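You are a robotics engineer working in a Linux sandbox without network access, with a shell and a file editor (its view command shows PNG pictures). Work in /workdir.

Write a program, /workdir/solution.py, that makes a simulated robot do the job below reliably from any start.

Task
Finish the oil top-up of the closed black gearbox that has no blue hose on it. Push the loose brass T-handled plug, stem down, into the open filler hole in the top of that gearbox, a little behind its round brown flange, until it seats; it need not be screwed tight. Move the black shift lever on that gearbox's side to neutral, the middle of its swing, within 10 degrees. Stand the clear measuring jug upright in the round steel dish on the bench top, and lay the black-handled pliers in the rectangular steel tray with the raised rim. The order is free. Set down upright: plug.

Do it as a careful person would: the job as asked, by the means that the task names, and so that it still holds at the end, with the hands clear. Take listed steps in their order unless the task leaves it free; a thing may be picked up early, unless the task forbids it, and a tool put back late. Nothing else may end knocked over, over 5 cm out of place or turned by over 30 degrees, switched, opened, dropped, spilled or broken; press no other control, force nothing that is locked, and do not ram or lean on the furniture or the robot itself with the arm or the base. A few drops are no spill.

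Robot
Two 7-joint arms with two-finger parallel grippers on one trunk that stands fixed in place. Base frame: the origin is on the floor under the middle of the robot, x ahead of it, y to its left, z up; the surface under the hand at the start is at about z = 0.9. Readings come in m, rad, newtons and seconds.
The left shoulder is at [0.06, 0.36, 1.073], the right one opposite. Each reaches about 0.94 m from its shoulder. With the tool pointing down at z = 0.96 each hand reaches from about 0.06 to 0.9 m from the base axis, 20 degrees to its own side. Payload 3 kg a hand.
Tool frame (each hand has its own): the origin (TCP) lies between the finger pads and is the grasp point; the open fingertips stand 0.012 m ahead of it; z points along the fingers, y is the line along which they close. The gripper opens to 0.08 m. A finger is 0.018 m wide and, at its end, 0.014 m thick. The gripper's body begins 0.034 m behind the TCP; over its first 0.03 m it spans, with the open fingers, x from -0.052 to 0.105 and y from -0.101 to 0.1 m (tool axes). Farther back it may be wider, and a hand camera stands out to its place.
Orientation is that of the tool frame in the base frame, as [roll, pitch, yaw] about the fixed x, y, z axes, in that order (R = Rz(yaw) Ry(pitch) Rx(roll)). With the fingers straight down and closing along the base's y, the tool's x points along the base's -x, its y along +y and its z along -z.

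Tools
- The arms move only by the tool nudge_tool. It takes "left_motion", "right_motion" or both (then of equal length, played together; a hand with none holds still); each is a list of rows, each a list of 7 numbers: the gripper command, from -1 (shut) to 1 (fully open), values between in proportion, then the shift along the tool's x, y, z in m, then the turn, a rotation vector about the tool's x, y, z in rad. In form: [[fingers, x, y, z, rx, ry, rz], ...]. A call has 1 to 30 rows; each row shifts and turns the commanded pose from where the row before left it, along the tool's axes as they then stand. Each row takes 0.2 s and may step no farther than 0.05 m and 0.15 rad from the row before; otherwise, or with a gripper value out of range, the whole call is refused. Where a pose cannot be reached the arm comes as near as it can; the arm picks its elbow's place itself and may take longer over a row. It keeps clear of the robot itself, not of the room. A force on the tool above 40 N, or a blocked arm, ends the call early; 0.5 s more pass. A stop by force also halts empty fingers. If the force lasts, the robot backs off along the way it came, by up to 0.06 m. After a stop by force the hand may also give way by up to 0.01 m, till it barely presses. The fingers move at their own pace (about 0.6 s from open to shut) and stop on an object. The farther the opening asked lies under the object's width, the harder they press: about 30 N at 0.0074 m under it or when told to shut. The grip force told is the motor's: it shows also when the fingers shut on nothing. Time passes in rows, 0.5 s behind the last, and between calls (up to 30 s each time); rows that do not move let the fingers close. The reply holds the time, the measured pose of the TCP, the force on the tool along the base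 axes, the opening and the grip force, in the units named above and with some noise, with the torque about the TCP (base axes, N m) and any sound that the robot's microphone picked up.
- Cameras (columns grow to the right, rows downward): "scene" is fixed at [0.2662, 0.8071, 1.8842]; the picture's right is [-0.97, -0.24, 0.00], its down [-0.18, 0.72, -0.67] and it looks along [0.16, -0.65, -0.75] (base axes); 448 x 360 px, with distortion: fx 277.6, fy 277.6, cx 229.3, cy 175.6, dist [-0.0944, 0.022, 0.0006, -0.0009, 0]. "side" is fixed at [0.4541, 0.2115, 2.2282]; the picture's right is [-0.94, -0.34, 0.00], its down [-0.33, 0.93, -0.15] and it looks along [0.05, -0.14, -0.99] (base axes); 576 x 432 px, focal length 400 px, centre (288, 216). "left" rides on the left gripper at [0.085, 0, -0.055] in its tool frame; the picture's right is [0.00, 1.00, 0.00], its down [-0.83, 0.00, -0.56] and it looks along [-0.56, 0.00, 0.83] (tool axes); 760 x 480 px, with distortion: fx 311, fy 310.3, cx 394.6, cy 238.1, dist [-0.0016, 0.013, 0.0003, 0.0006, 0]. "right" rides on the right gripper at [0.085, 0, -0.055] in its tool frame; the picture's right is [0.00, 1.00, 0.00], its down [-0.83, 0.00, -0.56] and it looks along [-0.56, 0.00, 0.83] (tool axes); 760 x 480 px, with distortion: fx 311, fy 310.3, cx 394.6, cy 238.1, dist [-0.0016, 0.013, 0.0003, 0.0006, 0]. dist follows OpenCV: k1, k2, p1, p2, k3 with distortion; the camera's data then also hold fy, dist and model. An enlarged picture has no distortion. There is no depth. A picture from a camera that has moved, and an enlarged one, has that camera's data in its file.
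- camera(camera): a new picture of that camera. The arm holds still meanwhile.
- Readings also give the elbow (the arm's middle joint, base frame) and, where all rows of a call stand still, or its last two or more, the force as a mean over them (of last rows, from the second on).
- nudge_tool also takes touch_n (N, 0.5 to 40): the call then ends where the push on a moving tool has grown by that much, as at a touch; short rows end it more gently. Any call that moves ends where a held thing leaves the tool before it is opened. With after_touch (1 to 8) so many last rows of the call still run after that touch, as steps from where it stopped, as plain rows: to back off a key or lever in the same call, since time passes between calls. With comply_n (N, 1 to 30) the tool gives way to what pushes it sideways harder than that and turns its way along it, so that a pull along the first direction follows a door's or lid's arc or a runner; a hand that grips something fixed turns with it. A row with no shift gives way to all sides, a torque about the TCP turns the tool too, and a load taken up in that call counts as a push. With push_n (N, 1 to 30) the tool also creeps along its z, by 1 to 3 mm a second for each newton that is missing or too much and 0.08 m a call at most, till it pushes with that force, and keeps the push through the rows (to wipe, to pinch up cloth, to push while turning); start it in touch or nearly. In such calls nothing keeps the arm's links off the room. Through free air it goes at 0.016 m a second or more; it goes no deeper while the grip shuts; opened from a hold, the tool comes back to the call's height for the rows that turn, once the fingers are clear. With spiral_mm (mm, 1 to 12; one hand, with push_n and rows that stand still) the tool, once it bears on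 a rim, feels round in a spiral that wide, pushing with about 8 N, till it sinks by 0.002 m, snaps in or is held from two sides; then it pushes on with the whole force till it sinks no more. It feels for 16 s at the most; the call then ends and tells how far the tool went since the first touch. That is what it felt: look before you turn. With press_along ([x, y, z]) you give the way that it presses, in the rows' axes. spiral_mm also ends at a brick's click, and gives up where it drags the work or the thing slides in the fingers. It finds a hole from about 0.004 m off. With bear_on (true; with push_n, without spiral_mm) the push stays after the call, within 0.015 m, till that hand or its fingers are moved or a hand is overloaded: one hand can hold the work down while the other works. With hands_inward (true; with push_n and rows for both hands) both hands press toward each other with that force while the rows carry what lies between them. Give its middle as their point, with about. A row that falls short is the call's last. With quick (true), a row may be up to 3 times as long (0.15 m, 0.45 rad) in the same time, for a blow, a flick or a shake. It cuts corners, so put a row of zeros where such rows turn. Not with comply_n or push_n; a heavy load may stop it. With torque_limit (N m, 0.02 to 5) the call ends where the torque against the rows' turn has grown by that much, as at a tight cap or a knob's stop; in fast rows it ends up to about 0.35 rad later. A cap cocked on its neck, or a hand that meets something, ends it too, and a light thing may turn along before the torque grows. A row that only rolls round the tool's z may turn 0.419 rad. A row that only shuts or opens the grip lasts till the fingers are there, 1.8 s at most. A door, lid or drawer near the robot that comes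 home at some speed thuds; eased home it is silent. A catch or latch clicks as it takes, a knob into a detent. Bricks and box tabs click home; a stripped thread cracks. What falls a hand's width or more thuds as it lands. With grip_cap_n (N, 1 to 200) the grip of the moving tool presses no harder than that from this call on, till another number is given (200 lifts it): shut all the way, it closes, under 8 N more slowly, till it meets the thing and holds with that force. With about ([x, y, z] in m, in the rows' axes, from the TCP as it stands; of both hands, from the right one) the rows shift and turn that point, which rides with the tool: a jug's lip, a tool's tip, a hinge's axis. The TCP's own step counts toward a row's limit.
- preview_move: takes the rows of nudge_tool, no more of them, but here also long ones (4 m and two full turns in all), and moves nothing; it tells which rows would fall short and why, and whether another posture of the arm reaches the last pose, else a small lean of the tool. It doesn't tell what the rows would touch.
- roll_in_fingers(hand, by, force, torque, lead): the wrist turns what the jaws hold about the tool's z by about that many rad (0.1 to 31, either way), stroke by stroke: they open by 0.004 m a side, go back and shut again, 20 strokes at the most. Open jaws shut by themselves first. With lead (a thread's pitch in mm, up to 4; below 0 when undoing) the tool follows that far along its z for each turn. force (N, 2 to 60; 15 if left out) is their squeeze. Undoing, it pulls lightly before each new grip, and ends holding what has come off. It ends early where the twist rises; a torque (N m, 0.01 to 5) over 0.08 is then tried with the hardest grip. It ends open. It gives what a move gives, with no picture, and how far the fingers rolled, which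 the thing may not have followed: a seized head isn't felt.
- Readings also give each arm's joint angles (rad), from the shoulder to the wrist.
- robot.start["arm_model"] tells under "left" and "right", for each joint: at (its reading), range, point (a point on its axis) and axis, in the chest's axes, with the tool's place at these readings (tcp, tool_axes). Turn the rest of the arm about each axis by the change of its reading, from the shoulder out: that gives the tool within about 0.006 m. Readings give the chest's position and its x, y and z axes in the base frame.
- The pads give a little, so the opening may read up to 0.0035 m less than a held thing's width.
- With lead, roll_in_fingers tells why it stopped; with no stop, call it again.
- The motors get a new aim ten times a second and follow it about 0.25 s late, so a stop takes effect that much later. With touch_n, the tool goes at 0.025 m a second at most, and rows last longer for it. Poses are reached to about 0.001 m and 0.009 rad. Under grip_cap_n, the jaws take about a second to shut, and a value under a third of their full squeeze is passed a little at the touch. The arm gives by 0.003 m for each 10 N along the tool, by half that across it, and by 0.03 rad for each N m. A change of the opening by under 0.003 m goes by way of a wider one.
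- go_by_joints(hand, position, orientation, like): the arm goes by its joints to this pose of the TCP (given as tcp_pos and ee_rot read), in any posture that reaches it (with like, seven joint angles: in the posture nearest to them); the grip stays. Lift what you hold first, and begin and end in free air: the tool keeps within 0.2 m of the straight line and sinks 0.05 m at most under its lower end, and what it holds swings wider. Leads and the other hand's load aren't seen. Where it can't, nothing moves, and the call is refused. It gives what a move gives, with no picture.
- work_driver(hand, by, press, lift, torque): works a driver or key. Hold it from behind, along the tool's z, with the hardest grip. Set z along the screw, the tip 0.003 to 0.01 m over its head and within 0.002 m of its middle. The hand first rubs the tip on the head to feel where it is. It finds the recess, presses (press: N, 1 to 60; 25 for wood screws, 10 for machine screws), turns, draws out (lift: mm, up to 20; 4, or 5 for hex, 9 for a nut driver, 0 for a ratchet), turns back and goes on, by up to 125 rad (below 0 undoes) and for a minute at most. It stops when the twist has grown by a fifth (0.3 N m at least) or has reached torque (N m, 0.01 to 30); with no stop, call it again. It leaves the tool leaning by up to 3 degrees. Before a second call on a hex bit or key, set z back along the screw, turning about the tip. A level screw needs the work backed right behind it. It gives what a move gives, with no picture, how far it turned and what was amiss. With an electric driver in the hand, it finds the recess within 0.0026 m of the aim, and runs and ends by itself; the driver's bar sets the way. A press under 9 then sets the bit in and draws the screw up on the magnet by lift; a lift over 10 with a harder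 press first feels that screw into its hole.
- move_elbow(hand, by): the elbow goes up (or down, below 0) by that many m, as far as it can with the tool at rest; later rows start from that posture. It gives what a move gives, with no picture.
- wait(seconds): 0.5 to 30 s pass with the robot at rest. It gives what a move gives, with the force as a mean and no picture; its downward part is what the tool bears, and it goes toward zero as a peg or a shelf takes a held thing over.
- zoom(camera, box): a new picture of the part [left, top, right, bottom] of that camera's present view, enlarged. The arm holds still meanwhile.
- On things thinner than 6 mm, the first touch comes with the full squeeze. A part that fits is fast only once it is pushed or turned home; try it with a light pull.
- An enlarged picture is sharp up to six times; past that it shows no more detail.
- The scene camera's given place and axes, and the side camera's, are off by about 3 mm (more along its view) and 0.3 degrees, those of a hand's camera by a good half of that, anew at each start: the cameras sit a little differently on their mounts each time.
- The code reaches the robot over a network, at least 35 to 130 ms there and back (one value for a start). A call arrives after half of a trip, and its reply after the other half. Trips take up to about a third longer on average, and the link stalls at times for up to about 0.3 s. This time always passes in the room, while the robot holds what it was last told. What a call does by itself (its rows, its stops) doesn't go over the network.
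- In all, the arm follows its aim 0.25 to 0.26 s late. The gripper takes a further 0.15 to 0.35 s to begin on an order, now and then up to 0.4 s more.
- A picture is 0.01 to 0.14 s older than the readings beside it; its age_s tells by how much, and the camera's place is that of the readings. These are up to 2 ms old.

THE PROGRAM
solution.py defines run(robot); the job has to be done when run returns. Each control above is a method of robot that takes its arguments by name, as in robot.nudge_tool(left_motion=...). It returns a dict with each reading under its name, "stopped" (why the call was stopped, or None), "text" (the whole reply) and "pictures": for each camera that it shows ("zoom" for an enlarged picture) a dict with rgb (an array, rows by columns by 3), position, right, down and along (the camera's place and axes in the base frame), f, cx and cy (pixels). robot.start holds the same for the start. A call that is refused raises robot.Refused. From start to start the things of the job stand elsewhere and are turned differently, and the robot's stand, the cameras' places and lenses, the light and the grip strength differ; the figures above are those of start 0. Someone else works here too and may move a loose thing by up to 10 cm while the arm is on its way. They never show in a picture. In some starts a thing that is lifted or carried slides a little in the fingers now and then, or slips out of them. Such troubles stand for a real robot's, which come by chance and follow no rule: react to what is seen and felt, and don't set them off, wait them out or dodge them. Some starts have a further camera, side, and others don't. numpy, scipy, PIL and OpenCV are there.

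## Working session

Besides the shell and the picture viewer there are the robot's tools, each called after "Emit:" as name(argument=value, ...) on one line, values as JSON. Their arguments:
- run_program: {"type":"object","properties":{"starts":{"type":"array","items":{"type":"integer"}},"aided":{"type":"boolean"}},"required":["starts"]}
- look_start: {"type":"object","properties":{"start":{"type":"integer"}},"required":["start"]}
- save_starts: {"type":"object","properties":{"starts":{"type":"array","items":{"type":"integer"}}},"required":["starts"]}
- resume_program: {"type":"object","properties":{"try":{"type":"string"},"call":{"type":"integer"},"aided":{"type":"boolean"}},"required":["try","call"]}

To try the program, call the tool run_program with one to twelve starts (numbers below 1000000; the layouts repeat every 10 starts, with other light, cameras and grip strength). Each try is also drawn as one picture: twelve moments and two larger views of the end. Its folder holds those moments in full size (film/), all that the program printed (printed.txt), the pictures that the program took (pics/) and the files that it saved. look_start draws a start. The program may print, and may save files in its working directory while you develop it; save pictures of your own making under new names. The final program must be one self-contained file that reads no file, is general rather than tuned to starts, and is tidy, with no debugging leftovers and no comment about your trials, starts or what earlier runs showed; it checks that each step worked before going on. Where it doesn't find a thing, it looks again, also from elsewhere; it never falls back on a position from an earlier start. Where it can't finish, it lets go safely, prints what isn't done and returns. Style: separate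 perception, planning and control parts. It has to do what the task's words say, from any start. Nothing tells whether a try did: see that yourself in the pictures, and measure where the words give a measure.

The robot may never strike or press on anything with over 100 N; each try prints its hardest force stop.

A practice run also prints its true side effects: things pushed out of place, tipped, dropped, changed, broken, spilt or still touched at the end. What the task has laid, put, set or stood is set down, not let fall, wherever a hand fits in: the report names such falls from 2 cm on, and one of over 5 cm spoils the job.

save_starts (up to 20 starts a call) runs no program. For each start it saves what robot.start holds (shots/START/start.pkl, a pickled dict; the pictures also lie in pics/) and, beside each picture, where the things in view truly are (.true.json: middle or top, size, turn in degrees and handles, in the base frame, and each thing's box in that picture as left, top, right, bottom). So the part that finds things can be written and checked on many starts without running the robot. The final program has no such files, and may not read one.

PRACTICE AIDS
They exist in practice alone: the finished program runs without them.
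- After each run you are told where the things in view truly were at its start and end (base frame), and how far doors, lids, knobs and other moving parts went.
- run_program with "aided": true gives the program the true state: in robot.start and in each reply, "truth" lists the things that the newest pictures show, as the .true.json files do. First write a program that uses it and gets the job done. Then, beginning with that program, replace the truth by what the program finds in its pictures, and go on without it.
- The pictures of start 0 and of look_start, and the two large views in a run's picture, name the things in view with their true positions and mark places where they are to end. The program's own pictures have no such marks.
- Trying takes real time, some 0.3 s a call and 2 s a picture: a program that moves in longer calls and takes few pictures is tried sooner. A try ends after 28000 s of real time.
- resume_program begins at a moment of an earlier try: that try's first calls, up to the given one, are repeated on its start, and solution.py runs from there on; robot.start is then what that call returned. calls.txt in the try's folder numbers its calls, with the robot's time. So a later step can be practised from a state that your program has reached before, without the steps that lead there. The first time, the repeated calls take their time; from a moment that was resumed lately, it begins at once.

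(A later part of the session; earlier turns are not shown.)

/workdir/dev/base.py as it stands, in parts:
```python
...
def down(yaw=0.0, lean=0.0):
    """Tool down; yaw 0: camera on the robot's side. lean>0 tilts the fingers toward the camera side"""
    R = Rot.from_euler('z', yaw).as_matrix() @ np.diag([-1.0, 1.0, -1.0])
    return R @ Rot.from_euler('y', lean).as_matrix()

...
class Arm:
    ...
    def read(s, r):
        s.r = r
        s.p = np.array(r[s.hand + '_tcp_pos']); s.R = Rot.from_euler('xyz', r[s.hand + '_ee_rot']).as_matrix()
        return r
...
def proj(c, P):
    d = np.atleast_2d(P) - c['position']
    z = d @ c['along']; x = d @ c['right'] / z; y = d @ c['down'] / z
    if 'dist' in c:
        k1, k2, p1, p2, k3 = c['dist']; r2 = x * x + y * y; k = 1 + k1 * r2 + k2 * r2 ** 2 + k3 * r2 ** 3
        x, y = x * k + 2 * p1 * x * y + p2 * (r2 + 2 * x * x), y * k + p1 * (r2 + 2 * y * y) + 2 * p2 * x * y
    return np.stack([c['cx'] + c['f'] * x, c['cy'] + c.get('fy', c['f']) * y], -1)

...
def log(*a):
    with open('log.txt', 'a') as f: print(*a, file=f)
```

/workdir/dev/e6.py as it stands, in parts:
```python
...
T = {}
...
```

View /workdir/v/a.png

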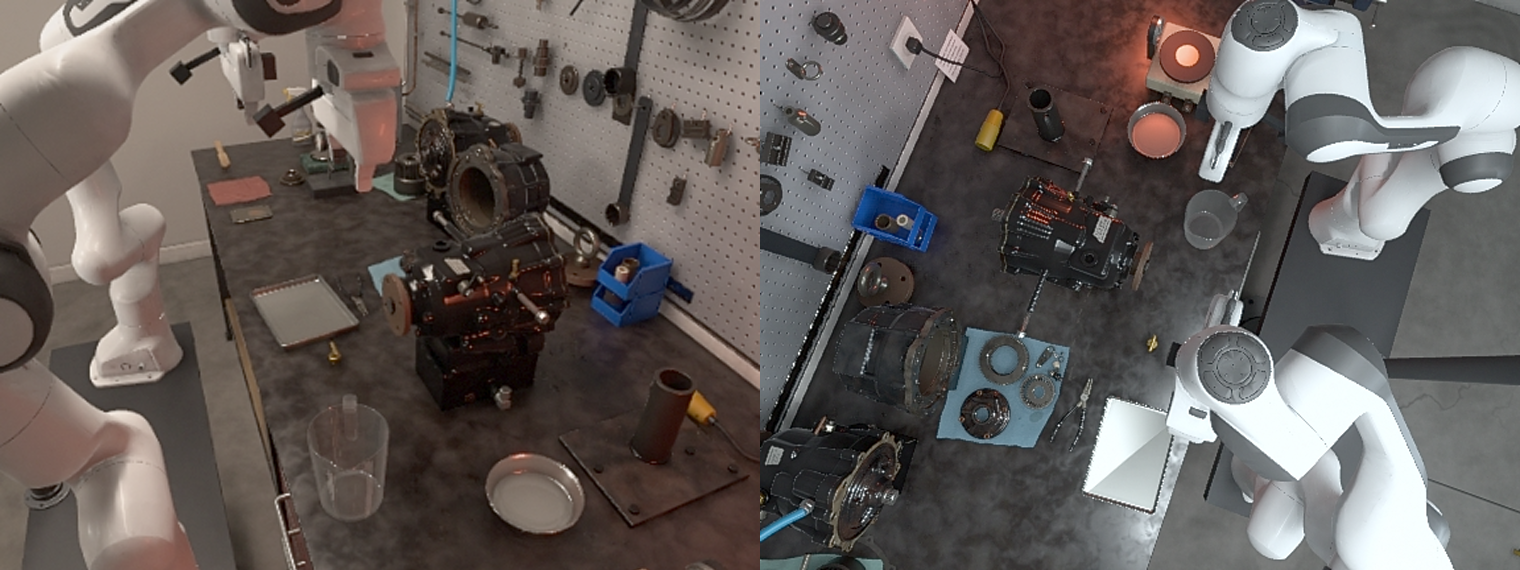

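```bash
mkdir -p /workdir/src; cd /workdir; cat > src/p0.py <<'EOF'
"""Finish a gearbox oil top-up: seat the filler plug, shift the lever to neutral,
stand the measuring jug in the dish and lay the pliers in the tray.

The file has four parts: shapes of the things, perception, planning and control.
Lengths are in metres and angles in radians. A pose is a 4 x 4 matrix in the base frame.
"""
import math
from collections import namedtuple

import cv2
import numpy as np
from scipy import fft
from scipy.spatial.transform import Rotation

BENCH = 0.9
UP = np.array([0.0, 0.0, 1.0])


# ---------------------------------------------------------------- poses

def make_pose(place, axes=None):
    pose = np.eye(4)
    pose[:3, 3] = place
    if axes is not None:
        pose[:3, :3] = axes
    return pose


def turn(vector):
    return Rotation.from_rotvec(vector).as_matrix()


def standing(x, y, yaw, z=BENCH):
    return make_pose([x, y, z], turn(UP * yaw))


def shifted(pose, shift):
    return make_pose(pose[:3, 3] + shift, pose[:3, :3])


def raised(pose, height):
    return shifted(pose, UP * height)


def carry(pose, points):
    """Points given in a pose's own frame, in the frame that the pose is given in."""
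    return np.asarray(points, float) @ pose[:3, :3].T + pose[:3, 3]


def inverse(pose):
    return make_pose(-pose[:3, :3].T @ pose[:3, 3], pose[:3, :3].T)


def yaw_of(pose):
    return math.atan2(pose[1, 0], pose[0, 0])


def tilt_of(pose):
    return math.acos(np.clip(pose[2, 2], -1, 1))


def wrap(angle, period=2 * math.pi):
    return (angle + period / 2) % period - period / 2


def gap(a, b):
    """Distance and angle between two poses."""
    angle = Rotation.from_matrix(a[:3, :3].T @ b[:3, :3]).magnitude()
    return float(np.linalg.norm(a[:3, 3] - b[:3, 3])), float(angle)


def tool_down(place, yaw=0.0, lean=0.0):
    """Fingers down. At yaw 0 the camera is on the robot's side; a lean makes it look more steeply."""
    return make_pose(place, turn(UP * yaw) @ np.diag([-1.0, 1.0, -1.0]) @ turn([0, lean, 0]))

EOF
cat > src/p1.py <<'EOF'

# ---------------------------------------------------------------- shapes of the things
# Each shape has its origin on the bench under the thing, with z up.

def path(corners, z=None, spacing=0.003):
    """An edge as rows of point and direction, along a line of corners."""
    corners = np.asarray(corners, float)
    if z is not None:
        corners = np.column_stack([corners, np.full(len(corners), z)])
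    run = np.append(0, np.cumsum(np.linalg.norm(np.diff(corners, axis=0), axis=1)))
    count = max(2, round(run[-1] / spacing))
    marks = (np.arange(count) + 0.5) * run[-1] / count
    before, points, after = (np.column_stack([np.interp(marks + side, run, c) for c in corners.T])
                             for side in (-spacing / 4, 0, spacing / 4))
    return np.hstack([points, (after - before) / np.linalg.norm(after - before, axis=1)[:, None]])


def arc(radius, start=0.0, end=2 * math.pi, middle=(0, 0)):
    angles = np.linspace(start, end, 73)
    return np.column_stack([np.cos(angles), np.sin(angles)]) * radius + middle


def rounded_box(length, width, radius):
    signs = [(1, 1), (-1, 1), (-1, -1), (1, -1)]
    corners = [arc(radius, k * math.pi / 2, (k + 1) * math.pi / 2,
                   (sx * (length / 2 - radius), sy * (width / 2 - radius))) for k, (sx, sy) in enumerate(signs)]
    return np.vstack(corners + [corners[0][:1]])


def beside(line, offset):
    along = np.gradient(line, axis=0)
    return line + offset * along[:, ::-1] * [-1, 1] / np.linalg.norm(along, axis=1)[:, None]


# The gearbox: origin under the filler hole, x away from the flange.
RING_TOP, HOLE_FLOOR = 0.294, 0.289
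FLANGE_MIDDLE, FLANGE_RADIUS = np.array([-0.1, -0.0365, 0.212]), 0.058
FILLER_EDGES = np.vstack([path(arc(radius), RING_TOP, 0.0015) for radius in (0.0167, 0.0092)])
NAME_PLATE = [(-0.013, -0.095), (-0.013, -0.041), (-0.004, -0.041), (0.002, -0.046), (0.011, -0.05),
              (0.011, -0.095), (-0.013, -0.095)]
FLANGE_EDGE = path(np.insert(arc(FLANGE_RADIUS), 0, 0, axis=1) + FLANGE_MIDDLE, spacing=0.005)
GEARBOX_EDGES = np.vstack([path(NAME_PLATE, 0.287), FILLER_EDGES[::3], FLANGE_EDGE])

# The jug: x towards the handle.
JUG_HEIGHT, JUG_RIM = 0.145, 0.0587
JUG_EDGES = np.vstack([
    path(np.vstack([[(-0.072, 0)], arc(JUG_RIM, -2.3, 2.3), [(-0.072, 0)]]), JUG_HEIGHT),
    path(arc(0.048), 0.002, 0.005),
    *(path([(0.062, side), (0.1, side)], 0.136, 0.002) for side in (-0.0095, 0.0095))])

DISH_RIM, DISH_FLOOR = 0.041, 0.014
DISH_EDGES = np.vstack([path(arc(0.074), DISH_RIM), path(arc(0.0625), DISH_FLOOR, 0.008)])

# The tray: x along its length.
TRAY_RIM, TRAY_FLOOR = 0.018, (0.22, 0.16)
TRAY_EDGES = np.vstack([path(rounded_box(0.24, 0.18, 0.012), TRAY_RIM, 0.004),
                        path(rounded_box(*TRAY_FLOOR, 0.008), 0.002, 0.012)])

# The pliers: x from the jaws to the handles' ends.
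PLIERS_HANDLES = np.array([
    [(-0.017, 0.0130), (0.008, 0.0215), (0.030, 0.0270), (0.045, 0.0293), (0.065, 0.0302), (0.089, 0.0280)],
    [(-0.015, -0.0054), (0.012, -0.0143), (0.035, -0.0216), (0.056, -0.0253), (0.071, -0.0255), (0.090, -0.0233)]])
PLIERS_EDGES = np.vstack([
    *(path(beside(handle, side), 0.007) for handle in PLIERS_HANDLES for side in (-0.0048, 0.0048)),
    path([(-0.053, 0.0078), (-0.082, 0.0009)], 0.007), path([(-0.051, -0.0094), (-0.082, -0.009)], 0.007),
    path(arc(0.0085, middle=(-0.04, 0.0018)), 0.007)])

Shape = namedtuple("Shape", "edges period least_score")
SHAPES = {
    "gearbox": Shape(GEARBOX_EDGES, 2 * math.pi, 0.5),
    "jug": Shape(JUG_EDGES, 2 * math.pi, 0.5),
    "dish": Shape(DISH_EDGES, 0.0, 0.5),
    "tray": Shape(TRAY_EDGES, math.pi, 0.5),
    "pliers": Shape(PLIERS_EDGES, 2 * math.pi, 0.5),
}


# ---------------------------------------------------------------- perception

class View:
    """A hand camera's picture without distortion, and the part of it that the fingers leave free."""

    def __init__(self, picture, tool, opening):
        self.f, self.middle = float(picture["f"]), np.array([picture["cx"], picture["cy"]], float)
        self.rgb = np.ascontiguousarray(picture["rgb"])
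        if picture.get("dist") is not None:
            lens = np.array([[self.f, 0, self.middle[0]], [0, picture.get("fy", self.f), self.middle[1]], [0, 0, 1]])
            square = lens.copy()
            square[1, 1] = self.f
            self.rgb = cv2.undistort(self.rgb, lens, np.asarray(picture["dist"], float), None, square)
        self.eye = np.asarray(picture["position"], float)
        self.axes = np.array([picture["right"], picture["down"], picture["along"]], float)
        self.size = np.array(self.rgb.shape[1::-1])
        self.free = np.zeros(self.rgb.shape[:2], np.float32)
        self.free[6:-6, 6:-6] = 1
        for side in (-1, 1):
            finger = [(x, side * (opening / 2 + y), z) for x in (-0.011, 0.011)
                      for y, z in ((-0.001, 0.0135), (0.016, 0.0135), (0.034, -0.035), (-0.001, -0.035))]
            self.fill(self.free, carry(tool, finger), 0)
        self.fields = {}

    def depth(self, points):
        return (points - self.eye) @ self.axes[2]

    def project(self, points):
        local = (points - self.eye) @ self.axes.T
        return self.middle + self.f * local[..., :2] / np.maximum(local[..., 2:], 1e-3)

    def ray(self, pixel):
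        direction = np.append((np.asarray(pixel) - self.middle) / self.f, 1) @ self.axes
        return direction / np.linalg.norm(direction)

    def fill(self, image, points, value):
        """Paint the outline of a convex body."""
        corners = np.clip(self.project(points) * 16, -1e6, 1e6).astype(np.int32)
        cv2.fillConvexPoly(image, cv2.convexHull(corners), value, shift=4)

    def sample(self, image, pixels):
        return cv2.remap(image, np.ascontiguousarray(pixels, np.float32), None, cv2.INTER_LINEAR)

    def edge_field(self, blur):
        """Per pixel, the doubled direction across the edge there; its length says how clear the edge is."""
        level = int(np.clip(round(2 * math.log2(blur)), 0, 8))
        if level not in self.fields:
            self.fields[level] = edge_directions(np.log(self.rgb.astype(np.float32) + 10), 2 ** (level / 2), self.free)
        return self.fields[level]

    def from_above(self, grid, height):
        """The edge field of a level plane, drawn as if seen from straight above."""
        pixels = self.project(np.dstack([grid, np.full(grid.shape[:2], height)]))
        free = self.sample(self.free, pixels)
        flat = cv2.remap(self.rgb, pixels.astype(np.float32), None, cv2.INTER_LINEAR, borderMode=cv2.BORDER_REPLICATE)
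        field = edge_directions(np.log(flat.astype(np.float32) + 10), 1.2, free)
        return field[..., 0] + 1j * field[..., 1], free


def edge_directions(image, blur, free):
    smooth = cv2.GaussianBlur(image, (0, 0), blur)
    gx, gy = (cv2.Sobel(smooth, cv2.CV_32F, *order) * (blur / 8) for order in ((1, 0), (0, 1)))
    field = np.dstack([(gx * gx - gy * gy).mean(axis=2), (2 * gx * gy).mean(axis=2)])
    strength = np.hypot(field[..., 0], field[..., 1])
    around = cv2.GaussianBlur(strength, (0, 0), 2 * blur) + 0.012 ** 2
    return field * (free / (around + strength / 3))[..., None]


def edge_score(views, edges, axes, places, grain):
    """How well the edges lie on those in the views, for each of many poses."""
    points = edges[:, :3] @ axes.transpose(0, 2, 1) + places[:, None]
    onward = points + 1e-4 * edges[:, 3:] @ axes.transpose(0, 2, 1)
    total, seen = 0.0, 0.0
    for view in views:
        distance = view.depth(points[0].mean(axis=0))
        if distance < 0.02:
            continue
        pixels = view.project(points)
        dx, dy = np.moveaxis(view.project(onward) - pixels, -1, 0)
        field = view.sample(view.edge_field(grain * view.f / distance), pixels)
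        match = (field[..., 0] * (dy * dy - dx * dx) - field[..., 1] * 2 * dx * dy) / (dx * dx + dy * dy + 1e-12)
        total += match.mean(axis=1)
        seen += view.sample(view.free, pixels).mean(axis=1)
    return total / np.maximum(seen, 0.6 + 0.25 * (len(views) - 1)) + np.zeros(len(places))


def improve(score, pose, spread, rounds=6, tries=120):
    """Search round a pose for a better one. The spread holds three shifts and three turns in base axes."""
    chance = np.random.default_rng(0)
    mean, cover = np.zeros(6), np.diag(np.square(spread, dtype=float))
    for _ in range(rounds):
        steps = chance.multivariate_normal(mean, cover, tries, method="eigh")
        steps[0] = mean
        scores = score(turn(steps[:, 3:]) @ pose[:3, :3], pose[:3, 3] + steps[:, :3])
        best = steps[np.argsort(-scores)[:tries // 8]]
        cover = 0.25 * cover + 0.75 * (best - mean).T @ (best - mean) / len(best)
        mean = best.mean(axis=0)
    return make_pose(pose[:3, 3] + mean[:3], turn(mean[3:]) @ pose[:3, :3])


def fit_edges(views, edges, pose, spread, grains=(0.002, 0.001)):
    """The pose near the given one at which the edges fit best, and the score of that fit."""
    for stage, grain in enumerate(grains):
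        def score(axes, places):
            return edge_score(views, edges, axes, places, grain)
        pose = improve(score, pose, np.multiply(spread, 0.4 ** stage))
    return pose, float(score(pose[None, :3, :3], pose[None, :3, 3])[0])


def likely_places(views, shape, middle, reach, floor, count, cell=0.002):
    """The best few standing poses of a shape within an area, by correlation of its level edges."""
    level = shape.edges[np.abs(shape.edges[:, 5]) < 1e-6]
    radius = np.linalg.norm(level[:, :2], axis=1).max()
    sizes = [fft.next_fast_len(int(2 * (r + radius) / cell) + 8) for r in reach]
    xs, ys = (m + (np.arange(n) - n // 2) * cell for m, n in zip(middle, sizes))
    grid = np.dstack(np.meshgrid(xs, ys))
    layers = []
    for z in np.unique(level[:, 2].round(4)):
        fields, free = zip(*(view.from_above(grid, floor + z) for view in views))
        spectrum = fft.fft2((sum(fields) / np.maximum(sum(free), 1)).astype(np.complex64))
        layers.append((level[np.abs(level[:, 2] - z) < 1e-4], spectrum))
    best, best_yaw = np.full(grid.shape[:2], -np.inf), np.zeros(grid.shape[:2])
    for yaw in np.arange(0, shape.period + 1e-6, 2.5 * cell / radius):
        product = 0
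        for edges, spectrum in layers:
            points, along = ((edges[:, k] + 1j * edges[:, k + 1]) * np.exp(1j * yaw) for k in (0, 3))
            stencil = np.zeros(spectrum.shape, np.complex64)
            np.add.at(stencil, (np.rint(points.imag / cell).astype(int), np.rint(points.real / cell).astype(int)),
                      -along ** 2)
            product = product + spectrum * fft.fft2(stencil).conj()
        scores = fft.ifft2(product).real
        best_yaw[scores > best] = yaw
        best = np.maximum(best, scores)
    best[(np.abs(grid - middle) > reach).any(axis=2)] = -np.inf
    places = []
    for _ in range(count):
        index = np.unravel_index(np.argmax(best), best.shape)
        places.append(standing(*grid[index], best_yaw[index], floor))
        best[np.linalg.norm(grid - grid[index], axis=2) < 0.012] = -np.inf
    return places


def find_shape(views, name, middle, reach, floor=BENCH, count=4):
    """The pose of the named thing within an area, or None."""
    shape = SHAPES[name]
    spread = [0.002, 0.002, 0, 0, 0, 0.05 if shape.period else 0]
    fits = [fit_edges(views, shape.edges, pose, spread)
            for pose in likely_places(views, shape, middle, reach, floor, count)]
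    return sorted(fits, key=lambda fit: -fit[1])
EOF
cat > dev/off.py <<'EOF'
import sys,json,glob,pickle,time,cv2,numpy as np
np.set_printoptions(precision=4,suppress=True,linewidth=170)
def load_src(parts=('p0','p1')):
    g={}
    exec(compile(''.join(open(f'/workdir/src/{p}.py').read() for p in parts),'sol','exec'),g); return g
G=load_src(); globals().update({k:v for k,v in G.items() if not k.startswith('__')})
def tool_of(c):
    r,d,a=[np.array(c[k]) for k in('right','down','along')]
    y=r; z=-0.563*d+0.8264*a; x=-0.8264*d-0.563*a
    return make_pose(np.array(c['position'])-0.085*x+0.055*z,np.column_stack([x,y,z]))
def vw(c,w=0.08): return View(c,tool_of(c),w)
def png(path,w=0.08):
    c=json.load(open(path[:-4]+'.json')); c['rgb']=cv2.imread(path)[...,::-1]; return vw(c,w)
def tdict(lists):
    d={}
    for t in lists:
        for x in t: d.setdefault(x['name'],{}).update(x)
    return d
def shot_truth(s):
    L=[]
    for f in glob.glob(f'/workdir/shots/{s}/pics/*.true.json'):
        t=json.load(open(f)); L.append(t if isinstance(t,list) else t.get('things',t))
    return tdict(L)
def tposes(d):
    o={}
    if 'bolted shift lever' in d: p=d['bolted shift lever']['pivot']; o['gearbox']=standing(p[0]+.006,p[1]+.1005,0)
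    if 'measuring jug' in d: t=d['measuring jug']; a=np.radians(t['yaw']); o['jug']=standing(t['centre'][0]-.0145*np.cos(a),t['centre'][1]-.0145*np.sin(a),a,t['foot_top_z'][0])
    if 'parts dish' in d and 'top' in d['parts dish']: o['dish']=standing(*d['parts dish']['top'][:2],0)
    if 'drying tray' in d and 'top' in d['drying tray']: t=d['drying tray']; o['tray']=standing(*t['top'][:2],np.radians(t['yaw']))
    if 'circlip pliers' in d: t=d['circlip pliers']; o['pliers']=standing(*t['centre'][:2],np.radians(t['yaw']))
    if 'oil filler plug' in d: t=d['oil filler plug']; o['plug']=standing(*t['centre'][:2],np.radians(t['yaw']),t['foot_top_z'][0])
    return o
def draw(view,items,gamma=0.7):
    im=(255*(view.rgb[...,::-1]/255.)**gamma).astype(np.uint8).copy()
    im[view.free<0.5]=(im[view.free<0.5]*0.6+np.array([60,0,0])).astype(np.uint8)
    for edges,pose in items:
        for u,v in view.project(carry(pose,edges[:,:3])):
            if abs(u)<5000 and abs(v)<5000: cv2.circle(im,(int(u*16),int(v*16)),14,(0,255,0),-1,cv2.LINE_AA,4)
    return im
def montage(ims,cols,out='/workdir/v/a.png',scale=1):
    ims=[np.pad(i[:480,:760],((0,480-min(480,i.shape[0])),(0,760-min(760,i.shape[1])),(0,0))) for i in ims]
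    while len(ims)%cols: ims.append(np.zeros_like(ims[0]))
    im=np.vstack([np.hstack(ims[i:i+cols]) for i in range(0,len(ims),cols)])
    cv2.imwrite(out,cv2.resize(im,None,fx=scale,fy=scale,interpolation=cv2.INTER_AREA))
EOF
cat > dev/t1.py <<'EOF'
from off import *
for s in map(int,sys.argv[1:]):
    V=[png(f'/workdir/shots/{s}/pics/000_{c}.png') for c in('left','right')]; T=tposes(shot_truth(s)); o=[]
    for n in SHAPES:
        t=time.time(); f=find_shape(V,n,(0.48,0),(0.3,0.65)); P=f[0][0]
        e=(inverse(T[n])@P) if n in T else np.full((4,4),np.nan)
        other=[x[1] for x in f if np.linalg.norm(x[0][:2,3]-P[:2,3])>0.03]
        o.append(f"{n} {e[0,3]*1e3:.0f},{e[1,3]*1e3:.0f},{np.degrees(yaw_of(e)):.0f} s{f[0][1]:.2f}/{(other+[0])[0]:.2f} {time.time()-t:.1f}s")
    print(s,' | '.join(o),flush=True)
EOF
cd dev; (python t1.py 0 1 2 3 4 &  python t1.py 5 6 7 8 9; wait)
```

```text
5 gearbox -4,1,0 s0.78/0.33 1.3s | jug 2,-1,2 s0.69/0.38 1.6s | dish -2,2,0 s0.84/0.55 0.4s | tray 2,2,-0 s0.80/0.57 1.3s | pliers 850,-177,-2 s0.60/0.58 0.8s
0 gearbox -2,-1,-2 s0.59/0.25 1.4s | jug 1,1,-2 s0.56/0.36 1.7s | dish -1,-2,0 s0.76/0.57 0.4s | tray -1,0,0 s0.76/0.46 1.4s | pliers 878,-174,-8 s0.49/0.47 0.9s
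6 gearbox -2,-2,2 s0.62/0.28 1.2s | jug 1,3,-5 s0.61/0.39 1.5s | dish 35,-255,0 s0.74/0.70 0.4s | tray -1085,-244,1 s0.53/0.48 1.3s | pliers 844,-176,-2 s0.56/0.00 0.9s
1 gearbox -5,-1,2 s0.66/0.31 1.3s | jug 3,0,-1 s0.57/0.37 1.6s | dish -54,-340,0 s0.80/0.56 0.4s | tray -2,-2,-0 s0.72/0.44 1.4s | pliers 855,-180,-3 s0.62/0.00 0.8s
7 gearbox -2,-4,-2 s0.67/0.29 1.3s | jug 0,-1,0 s0.54/0.35 1.5s | dish -1,-2,0 s0.84/0.36 0.4s | tray -0,5,-0 s0.79/0.00 1.3s | pliers -158,-290,10 s0.51/0.49 1.0s
2 gearbox 2,-2,-0 s0.66/0.23 1.4s | jug 0,-3,0 s0.55/0.39 1.6s | dish 4,-4,0 s0.68/0.56 0.4s | tray 3,-3,-180 s0.78/0.00 1.4s | pliers 842,-174,-5 s0.51/0.00 0.9s
8 gearbox -5,-1,2 s0.44/0.28 1.3s | jug 1,1,-0 s0.76/0.37 1.6s | dish -59,-318,0 s0.78/0.51 0.4s | tray -393,1002,-82 s0.64/0.52 1.3s | pliers 853,-181,-2 s0.58/0.51 0.8s
3 gearbox -3,-3,-2 s0.65/0.22 1.3s | jug -2,-0,-0 s0.51/0.37 1.5s | dish -2,1,0 s0.86/0.36 0.4s | tray 1,-2,-180 s0.80/0.00 1.3s | pliers 856,-177,-2 s0.50/0.00 0.8s
9 gearbox -4,3,2 s0.59/0.32 1.2s | jug 1,-0,1 s0.64/0.40 1.5s | dish -2,1,0 s0.77/0.59 0.4s | tray -0,3,-1 s0.72/0.00 1.3s | pliers 856,-181,-3 s0.55/0.55 0.8s
4 gearbox -2,0,-1 s0.58/0.32 1.3s | jug -1,-2,2 s0.68/0.33 1.5s | dish 1,-1,0 s0.79/0.52 0.4s | tray -2,2,-180 s0.84/0.00 1.3s | pliers 836,-177,-2 s0.53/0.00 0.8s
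```

```bash
cd /workdir/dev; cat > t2.py <<'EOF'
from off import *
D=pickle.load(open('../runs/002_start0/saved.pkl','rb')); D.update(pickle.load(open('../runs/003_start0/saved.pkl','rb')))
T=tposes(shot_truth(0)); ims=[]
for n,names in (('pliers',['pliers0_z','pliers1_z']),('jug',['jug0_z','jug1_z']),('dish',['dish1_z']),('tray',['tray0_z']),('gearbox',['hole0','hole4'])):
    V=[vw(D[k]) for k in names]
    P,s=fit_edges(V,SHAPES[n].edges,T[n],[.004,.004,0,0,0,.05 if n!='dish' else 0]); e=inverse(T[n])@P
    print(n,s,e[:3,3]*1e3,np.degrees(yaw_of(e)))
    ims+=[draw(v,[(SHAPES[n].edges,P)]) for v in V]
montage(ims,2)
EOF
python t2.py
```

```text
pliers 0.44722981613984814 [ 4.6439 12.     -0.    ] -1.0833818428518982
jug 0.7328087265055446 [0.5514 0.2305 0.    ] -0.7681058607164016
dish 1.0527676097664609 [-2.1462 -0.8773  0.    ] 0.0
tray 0.9458682671897554 [-0.7731 -1.0462 -0.    ] 0.4802716770003909
gearbox 0.5958452899504806 [-1.2073 -0.2157  0.    ] 0.4952088579449296
```

View /workdir/v/a.png

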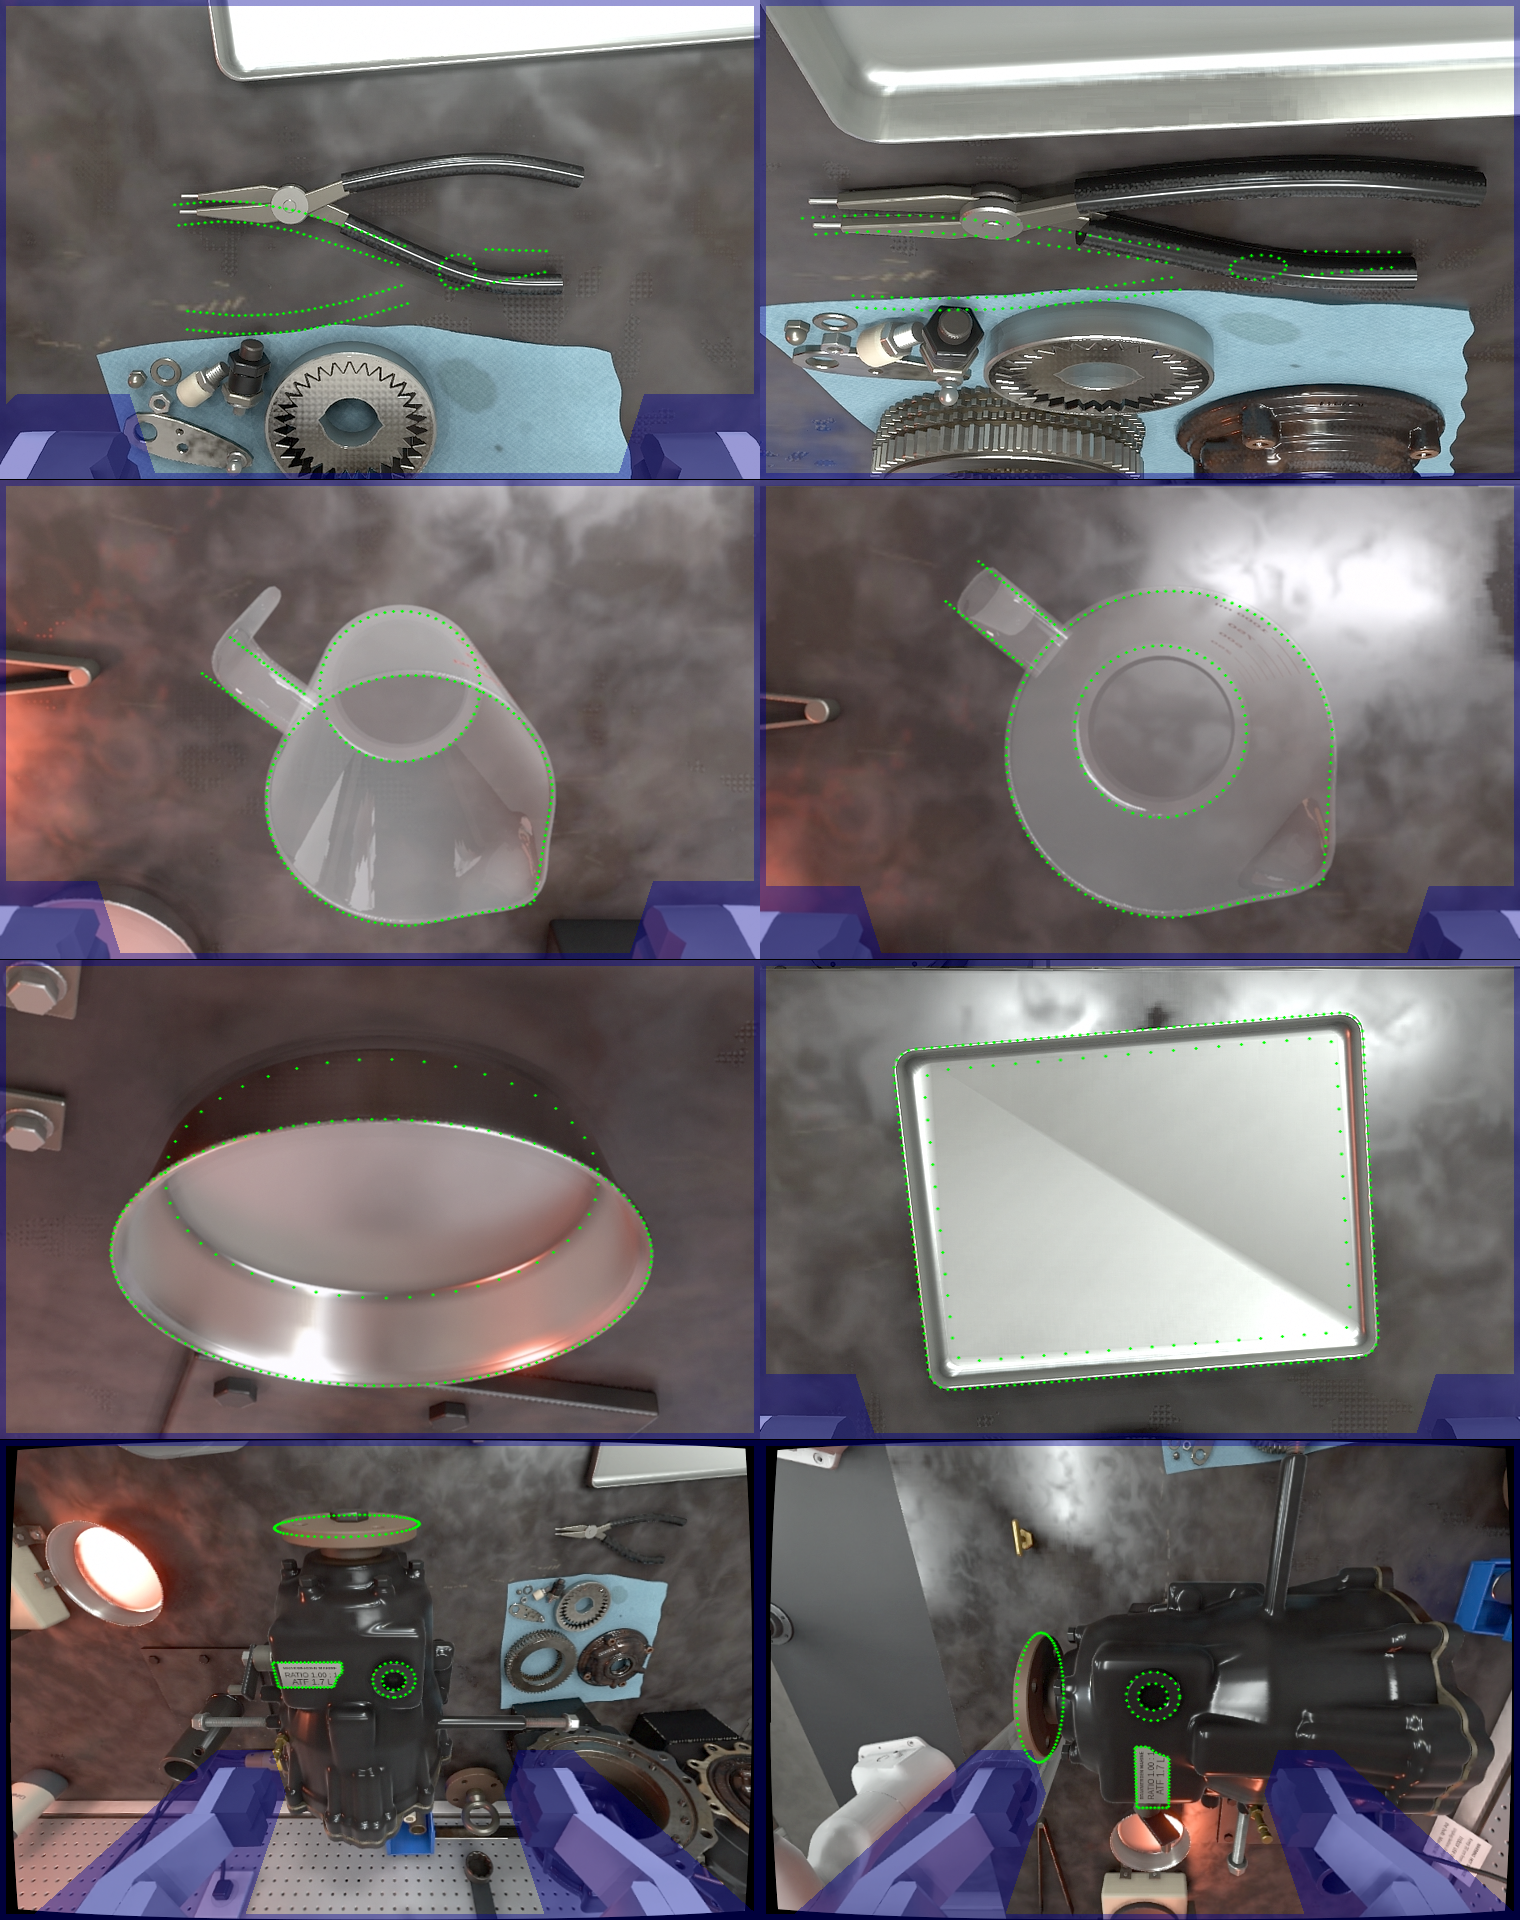

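```bash
cd /workdir/dev; cat > t3.py <<'EOF'
from off import *
D=pickle.load(open('../runs/002_start0/saved.pkl','rb')); D.update(pickle.load(open('../runs/003_start0/saved.pkl','rb')))
P=standing(0.5585,0.378,np.radians(83.6))
v=vw(D['pliers0_z']); s=6000
xs=np.arange(-0.11,0.1,1/s); ys=np.arange(0.04,-0.04,-1/s)
g=np.dstack(list(np.meshgrid(xs,ys))+[np.full((len(ys),len(xs)),0.007)])
im=cv2.remap(v.rgb[...,::-1].copy(),v.project(carry(P,g)).astype(np.float32),None,cv2.INTER_CUBIC)
im=(255*(im/255.)**0.6).astype(np.uint8)
for x in np.arange(-0.1,0.1,0.01):
    for y in np.arange(-0.03,0.04,0.01): cv2.circle(im,(int((x+0.11)*s),int((0.04-y)*s)),2,(0,255,255),-1)
    cv2.putText(im,f'{x*1e3:.0f}',(int((x+0.11)*s)-10,15),0,0.5,(0,255,0))
cv2.imwrite('../v/a.png',im)
EOF
python t3.py
```

```text
(no output)
```

View /workdir/v/a.png

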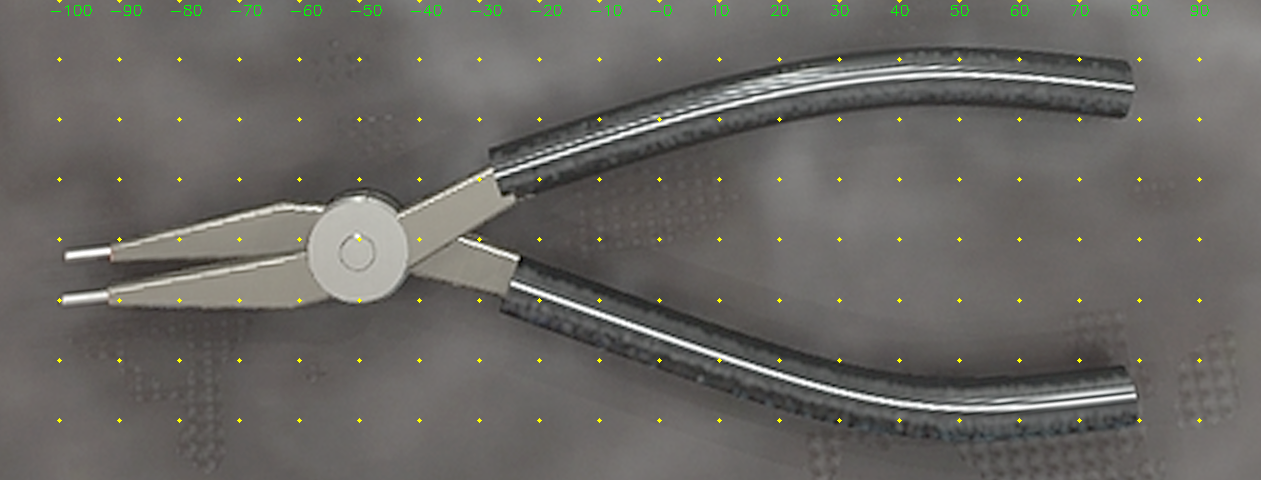

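```bash
cd /workdir; python - <<'EOF'
s=open('src/p1.py').read()
a=s.index("PLIERS_HANDLES = "); b=s.index("Shape = namedtuple")
s=s[:a]+'''PLIERS_HANDLES = np.array([
    [(-0.027, 0.0113), (0.0, 0.0208), (0.02, 0.0255), (0.04, 0.0273), (0.06, 0.0268), (0.078, 0.0252)],
    [(-0.025, -0.0072), (0.0, -0.0167), (0.02, -0.0235), (0.04, -0.028), (0.06, -0.0283), (0.079, -0.0263)]])
PLIERS_EDGES = np.vstack([
    *(path(beside(handle, side), 0.007) for handle in PLIERS_HANDLES for side in (-0.0049, 0.0049)),
    path([(-0.0625, 0.0062), (-0.091, -0.001)], 0.007, 0.002), path([(-0.0617, -0.0115), (-0.092, -0.011)], 0.007, 0.002),
    path(arc(0.0085, middle=(-0.05, -0.0012)), 0.007, 0.002)])

'''+s[b:]
s=s.replace('''        if picture.get("dist") is not None:
            lens''','''        self.free = np.ones(self.rgb.shape[:2], np.float32)
        if picture.get("dist") is not None:
            lens''')
s=s.replace('''            self.rgb = cv2.undistort(self.rgb, lens, np.asarray(picture["dist"], float), None, square)
''','''            table = cv2.initUndistortRectifyMap(lens, np.asarray(picture["dist"], float), None, square,
                                                self.rgb.shape[1::-1], cv2.CV_32FC1)
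            self.rgb = cv2.remap(self.rgb, *table, cv2.INTER_LINEAR, borderMode=cv2.BORDER_REPLICATE)
            self.free = cv2.remap(self.free, *table, cv2.INTER_NEAREST)
        self.free = cv2.erode(self.free, np.ones((9, 9)), borderValue=0)
''')
s=s.replace('''        self.free = np.zeros(self.rgb.shape[:2], np.float32)
        self.free[6:-6, 6:-6] = 1
''','')
s=s.replace("for x in (-0.011, 0.011)\n                      for y, z in ((-0.001, 0.0135), (0.016, 0.0135), (0.034, -0.035), (-0.001, -0.035))]","for x in (-0.0105, 0.0105)\n                      for y, z in ((-0.0005, 0.012), (0.015, 0.012), (0.03, -0.035), (-0.0005, -0.035))]")
open('src/p1.py','w').write(s)
s=open('dev/off.py').read()
s=s.replace("o['pliers']=standing(*t['centre'][:2],np.radians(t['yaw']))","o['pliers']=standing(*t['centre'][:2],np.radians(t['yaw']),t['foot_top_z'][0]+.002)@inverse(standing(.572,.369,-np.pi/2))@standing(0.5585,0.378,np.radians(83.6))")
open('dev/off.py','w').write(s)
EOF
cd dev; (python t1.py 0 1 2 3 4 &  python t1.py 5 6 7 8 9; wait) | cut -d'|' -f3-
```

```text
 dish -2,2,0 s0.84/0.55 0.3s | tray 2,2,-0 s0.82/0.00 1.3s | pliers -884,63,-175 s0.58/0.56 0.8s
 dish -1,-2,0 s0.76/0.60 0.4s | tray -1,0,0 s0.78/0.48 1.3s | pliers -1,0,-2 s0.54/0.53 0.8s
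 dish -54,-340,0 s0.80/0.56 0.4s | tray -2,-2,-0 s0.73/0.00 1.4s | pliers -890,66,-176 s0.60/0.00 0.8s
 dish 35,-255,0 s0.74/0.72 0.4s | tray -1,-0,1 s0.78/0.56 1.3s | pliers -862,61,-177 s0.58/0.48 0.8s
 dish 4,-4,0 s0.68/0.57 0.4s | tray 2,-3,-180 s0.82/0.00 1.3s | pliers -565,269,-177 s0.52/0.50 0.8s
 dish -1,-2,0 s0.84/0.36 0.4s | tray -0,5,-0 s0.81/0.00 1.3s | pliers -166,305,-4 s0.50/0.49 0.8s
 dish -59,-318,0 s0.78/0.54 0.3s | tray -393,1002,-82 s0.64/0.54 1.2s | pliers -887,67,-176 s0.56/0.00 0.7s
 dish -2,1,0 s0.86/0.36 0.4s | tray 1,-2,-180 s0.82/0.00 1.3s | pliers -886,63,-176 s0.55/0.52 0.8s
 dish -2,1,0 s0.77/0.62 0.3s | tray -0,3,-1 s0.75/0.00 1.2s | pliers -892,67,-176 s0.59/0.55 0.7s
 dish 1,-1,0 s0.79/0.52 0.3s | tray -2,2,-180 s0.85/0.00 1.2s | pliers -863,61,-178 s0.53/0.00 0.7s
```

```bash
cd /workdir/dev; cat > t4.py <<'EOF'
from off import *
D=pickle.load(open('../runs/002_start0/saved.pkl','rb')); D.update(pickle.load(open('../runs/003_start0/saved.pkl','rb'))); D.update(pickle.load(open('../runs/004_start0/saved.pkl','rb')))
def lever(angle):
    side=-0.1205
    plate=np.vstack([[(-0.009,0),(-0.009,0.035),(0.009,0.035),(0.009,0)]])
    E=[path(np.insert(plate,1,side+0.1005,axis=1),spacing=0.0015),path(np.insert(arc(0.0045,middle=(0,0.028)),1,-0.034,axis=1),spacing=0.0015)]
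    return np.vstack(E),make_pose([0.617-0.006,0.0463-0.1005,1.166],turn([0,angle,0]))
ims=[]
for k,a in (('lever0_z',32),('lever1_z',32),('lever2_z',32),('lev_in_z',0)):
    v=vw(D[k]); print(k,v.eye,v.axes[2]); ims.append(draw(v,[lever(np.radians(a))],0.55))
montage(ims,2)
EOF
python t4.py
```

```text
lever0_z [ 0.6109 -0.2753  1.3619] [-0.0023  0.7137 -0.7005]
lever1_z [ 0.5619 -0.1963  1.3996] [ 0.2532  0.4394 -0.8618]
lever2_z [ 0.6117 -0.3209  1.2191] [ 0.007   0.9846 -0.1745]
lev_in_z [ 0.6111 -0.1581  1.2507] [-0.0013  0.5597 -0.8286]
```

View /workdir/v/a.png

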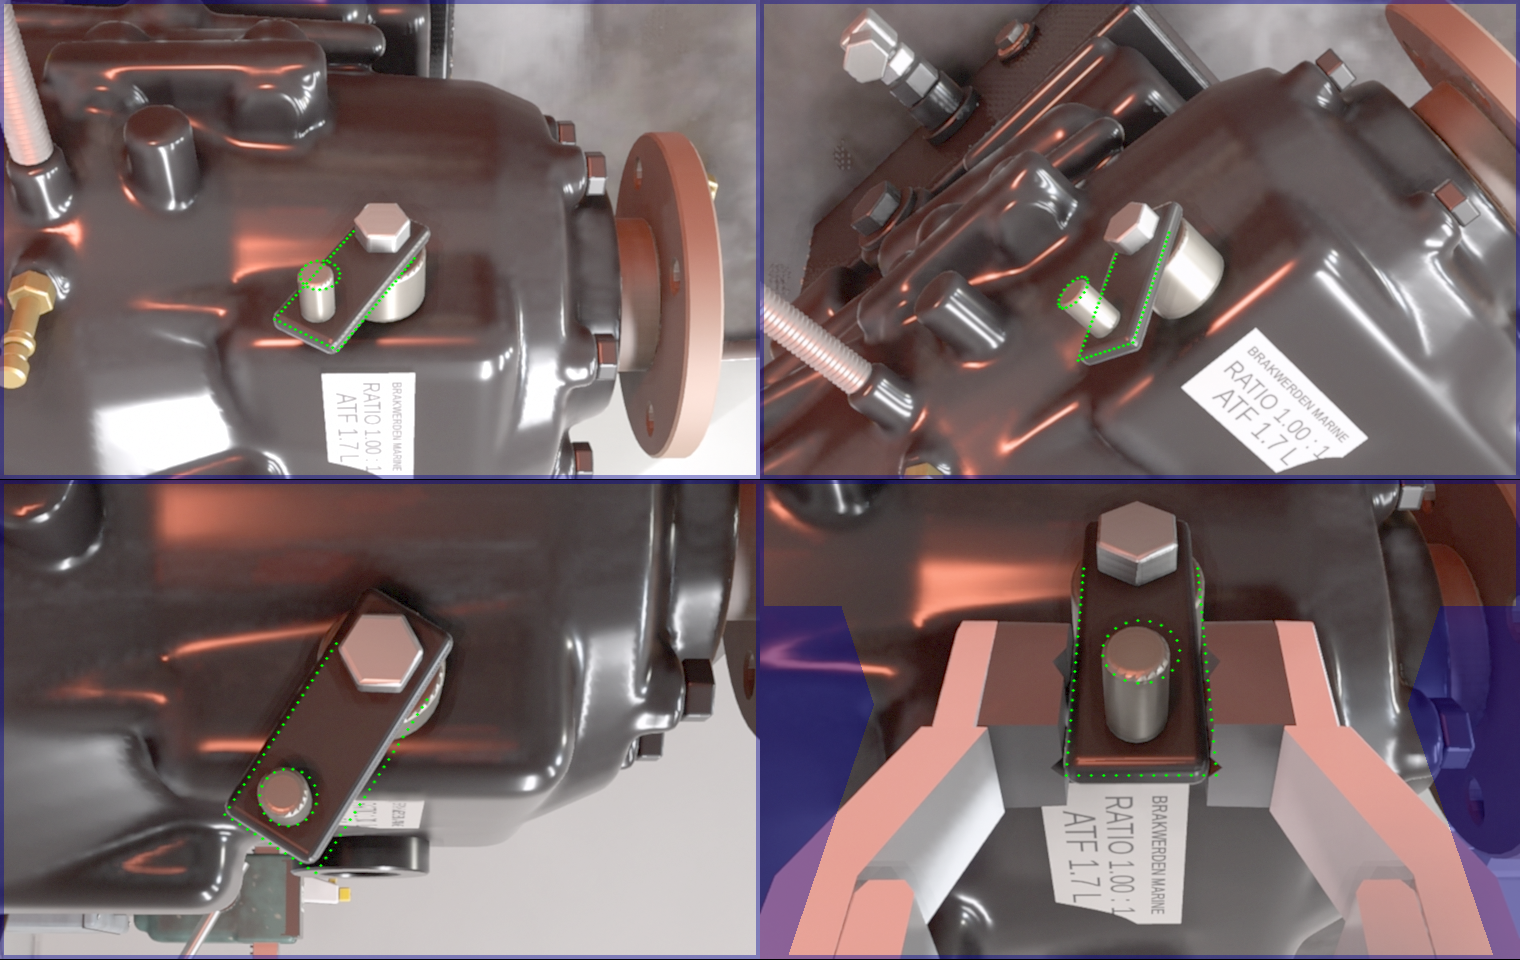

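```bash
cd /workdir; python - <<'EOF'
s=open('src/p1.py').read()
s=s.replace('''# The jug: x towards''','''# The lever: origin on its shaft at the plate's outer face, z along the lever, turning about y.
LEVER_SHAFT = np.array([-0.006, -0.1205, 0.266])
LEVER_EDGES = np.vstack([
    path([(-0.0087, 0, -0.009), (-0.0087, 0, 0.035), (0.0087, 0, 0.035), (0.0087, 0, -0.009)], spacing=0.002),
    path(np.insert(arc(0.0038, middle=(0, 0.028)), 1, -0.014, axis=1), spacing=0.001),
    path(np.insert(arc(0.0065), 1, -0.0065, axis=1), spacing=0.002),
    *(path([(side, 0, 0.028), (side, -0.014, 0.028)], spacing=0.001) for side in (-0.0038, 0.0038))])

# The plug: origin under the stem, x along the T-bar. Its parts are convex.
BAR_HEIGHT, BAR_END, BAR_RADIUS = 0.0333, 0.022, 0.0037
PLUG_MIDDLE = np.array([0, 0, 0.017])
PLUG_PARTS = [
    prism(arc(0.008)[:-1:3], 0, 0.0075),
    prism(arc(0.0132)[:-1:12], 0.0075, 0.0155),
    prism(arc(0.0038)[:-1:6], 0.0155, BAR_HEIGHT),
    np.vstack([np.roll(prism(arc(BAR_RADIUS * math.cos(a))[:-1:6], -end, end), 1, axis=1)
               for a in (0, 0.5, 1.0, 1.5) for end in [BAR_END - BAR_RADIUS * (1 - math.sin(a))]]) + UP * BAR_HEIGHT]

# The jug: x towards''')
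s=s.replace('''def beside(line''','''def prism(corners, bottom, top):
    return np.vstack([np.insert(corners, 2, z, axis=1) for z in (bottom, top)])


def beside(line''')
s+='''

def brass_map(view):
    """Per pixel, from 0 to 1, how much its colour is that of brass."""
    red, green, blue = np.moveaxis(cv2.GaussianBlur(view.rgb.astype(np.float32), (0, 0), 0.7), 2, 0)
    yellow = (green - blue) / (green + blue + 20)
    reddish = (red - green) / (red + green + 20)
    return np.clip((yellow - 0.4 * np.maximum(reddish, 0.05) - 0.03) / 0.12, 0, 1)


class PlugPatch:
    """The brass pixels of a view round one place, to compare with the plug's silhouette."""

    def __init__(self, view, place, radius=0.042, side=160):
        self.view = view
        self.scale = side * view.depth(place) / (2 * radius * view.f)
        self.corner = view.project(place) - side / 2 / self.scale
        pixels = np.dstack(np.meshgrid(np.arange(side), np.arange(side))) / self.scale + self.corner
        self.brass = view.sample(brass_map(view), pixels)
        self.open = np.maximum(view.sample(view.free, pixels), self.brass)
        self.amount = float(self.brass.sum())

    def overlap(self, axes, places):
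        """Shared area over joint area, for each of many poses."""
        parts = [((self.view.project(part @ axes.transpose(0, 2, 1) + places[:, None]) - self.corner)
                  * self.scale * 16).clip(-1e6, 1e6).astype(np.int32) for part in PLUG_PARTS]
        scores = []
        for corners in zip(*parts):
            drawn = np.zeros(self.brass.shape, np.uint8)
            for part in corners:
                cv2.fillConvexPoly(drawn, cv2.convexHull(part), 1, shift=4)
            inside = drawn.view(bool)
            shared = self.brass[inside].sum()
            scores.append(shared / (self.open[inside].sum() + self.amount - shared + 1))
        return np.array(scores)
'''
open('src/p1.py','w').write(s)
EOF
cd dev; cat > t5.py <<'EOF'
from off import *
ims=[]
D=pickle.load(open('../runs/004_start0/saved.pkl','rb'))
L=[(vw(D['plug_over_z'],0.007),None),(vw(D['plug_end_z'],.04),None),(png('../runs/009_start1/pics/020_left.png',.007),1),(png('../runs/009_start1/pics/022_left.png',0),1),(png('../runs/009_start2/pics/025_left.png',.007),1),(png('../runs/009_start5/pics/010_left.png',.045),1),(png('../shots/14/pics/000_right.png'),1),(png('../shots/7/pics/000_left.png'),1)]
for v,_ in L:
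    b=brass_map(v); im=draw(v,[]); im2=np.dstack([b*255]*3).astype(np.uint8)
    ims+=[im,im2]
montage(ims,4,scale=0.6)
EOF
python t5.py
```

```text
Traceback (most recent call last):
  File "/workdir/dev/t5.py", line 4, in <module>
    L=[(vw(D['plug_over_z'],0.007),None),(vw(D['plug_end_z'],.04),None),(png('../runs/009_start1/pics/020_left.png',.007),1),(png('../runs/009_start1/pics/022_left.png',0),1),(png('../runs/009_start2/pics/025_left.png',.007),1),(png('../runs/009_start5/pics/010_left.png',.045),1),(png('../shots/14/pics/000_right.png'),1),(png('../shots/7/pics/000_left.png'),1)]
                                                                                                                                                                                                                                     ~~~^^^^^^^^^^^^^^^^^^^^^^^^^^^^^^^^^^^^^^^^^^^^^
  File "/workdir/dev/off.py", line 13, in png
    c=json.load(open(path[:-4]+'.json')); c['rgb']=cv2.imread(path)[...,::-1]; return vw(c,w)
                ~~~~^^^^^^^^^^^^^^^^^^^
FileNotFoundError: [Errno 2] No such file or directory: '../runs/009_start5/pics/010_left.json'
```

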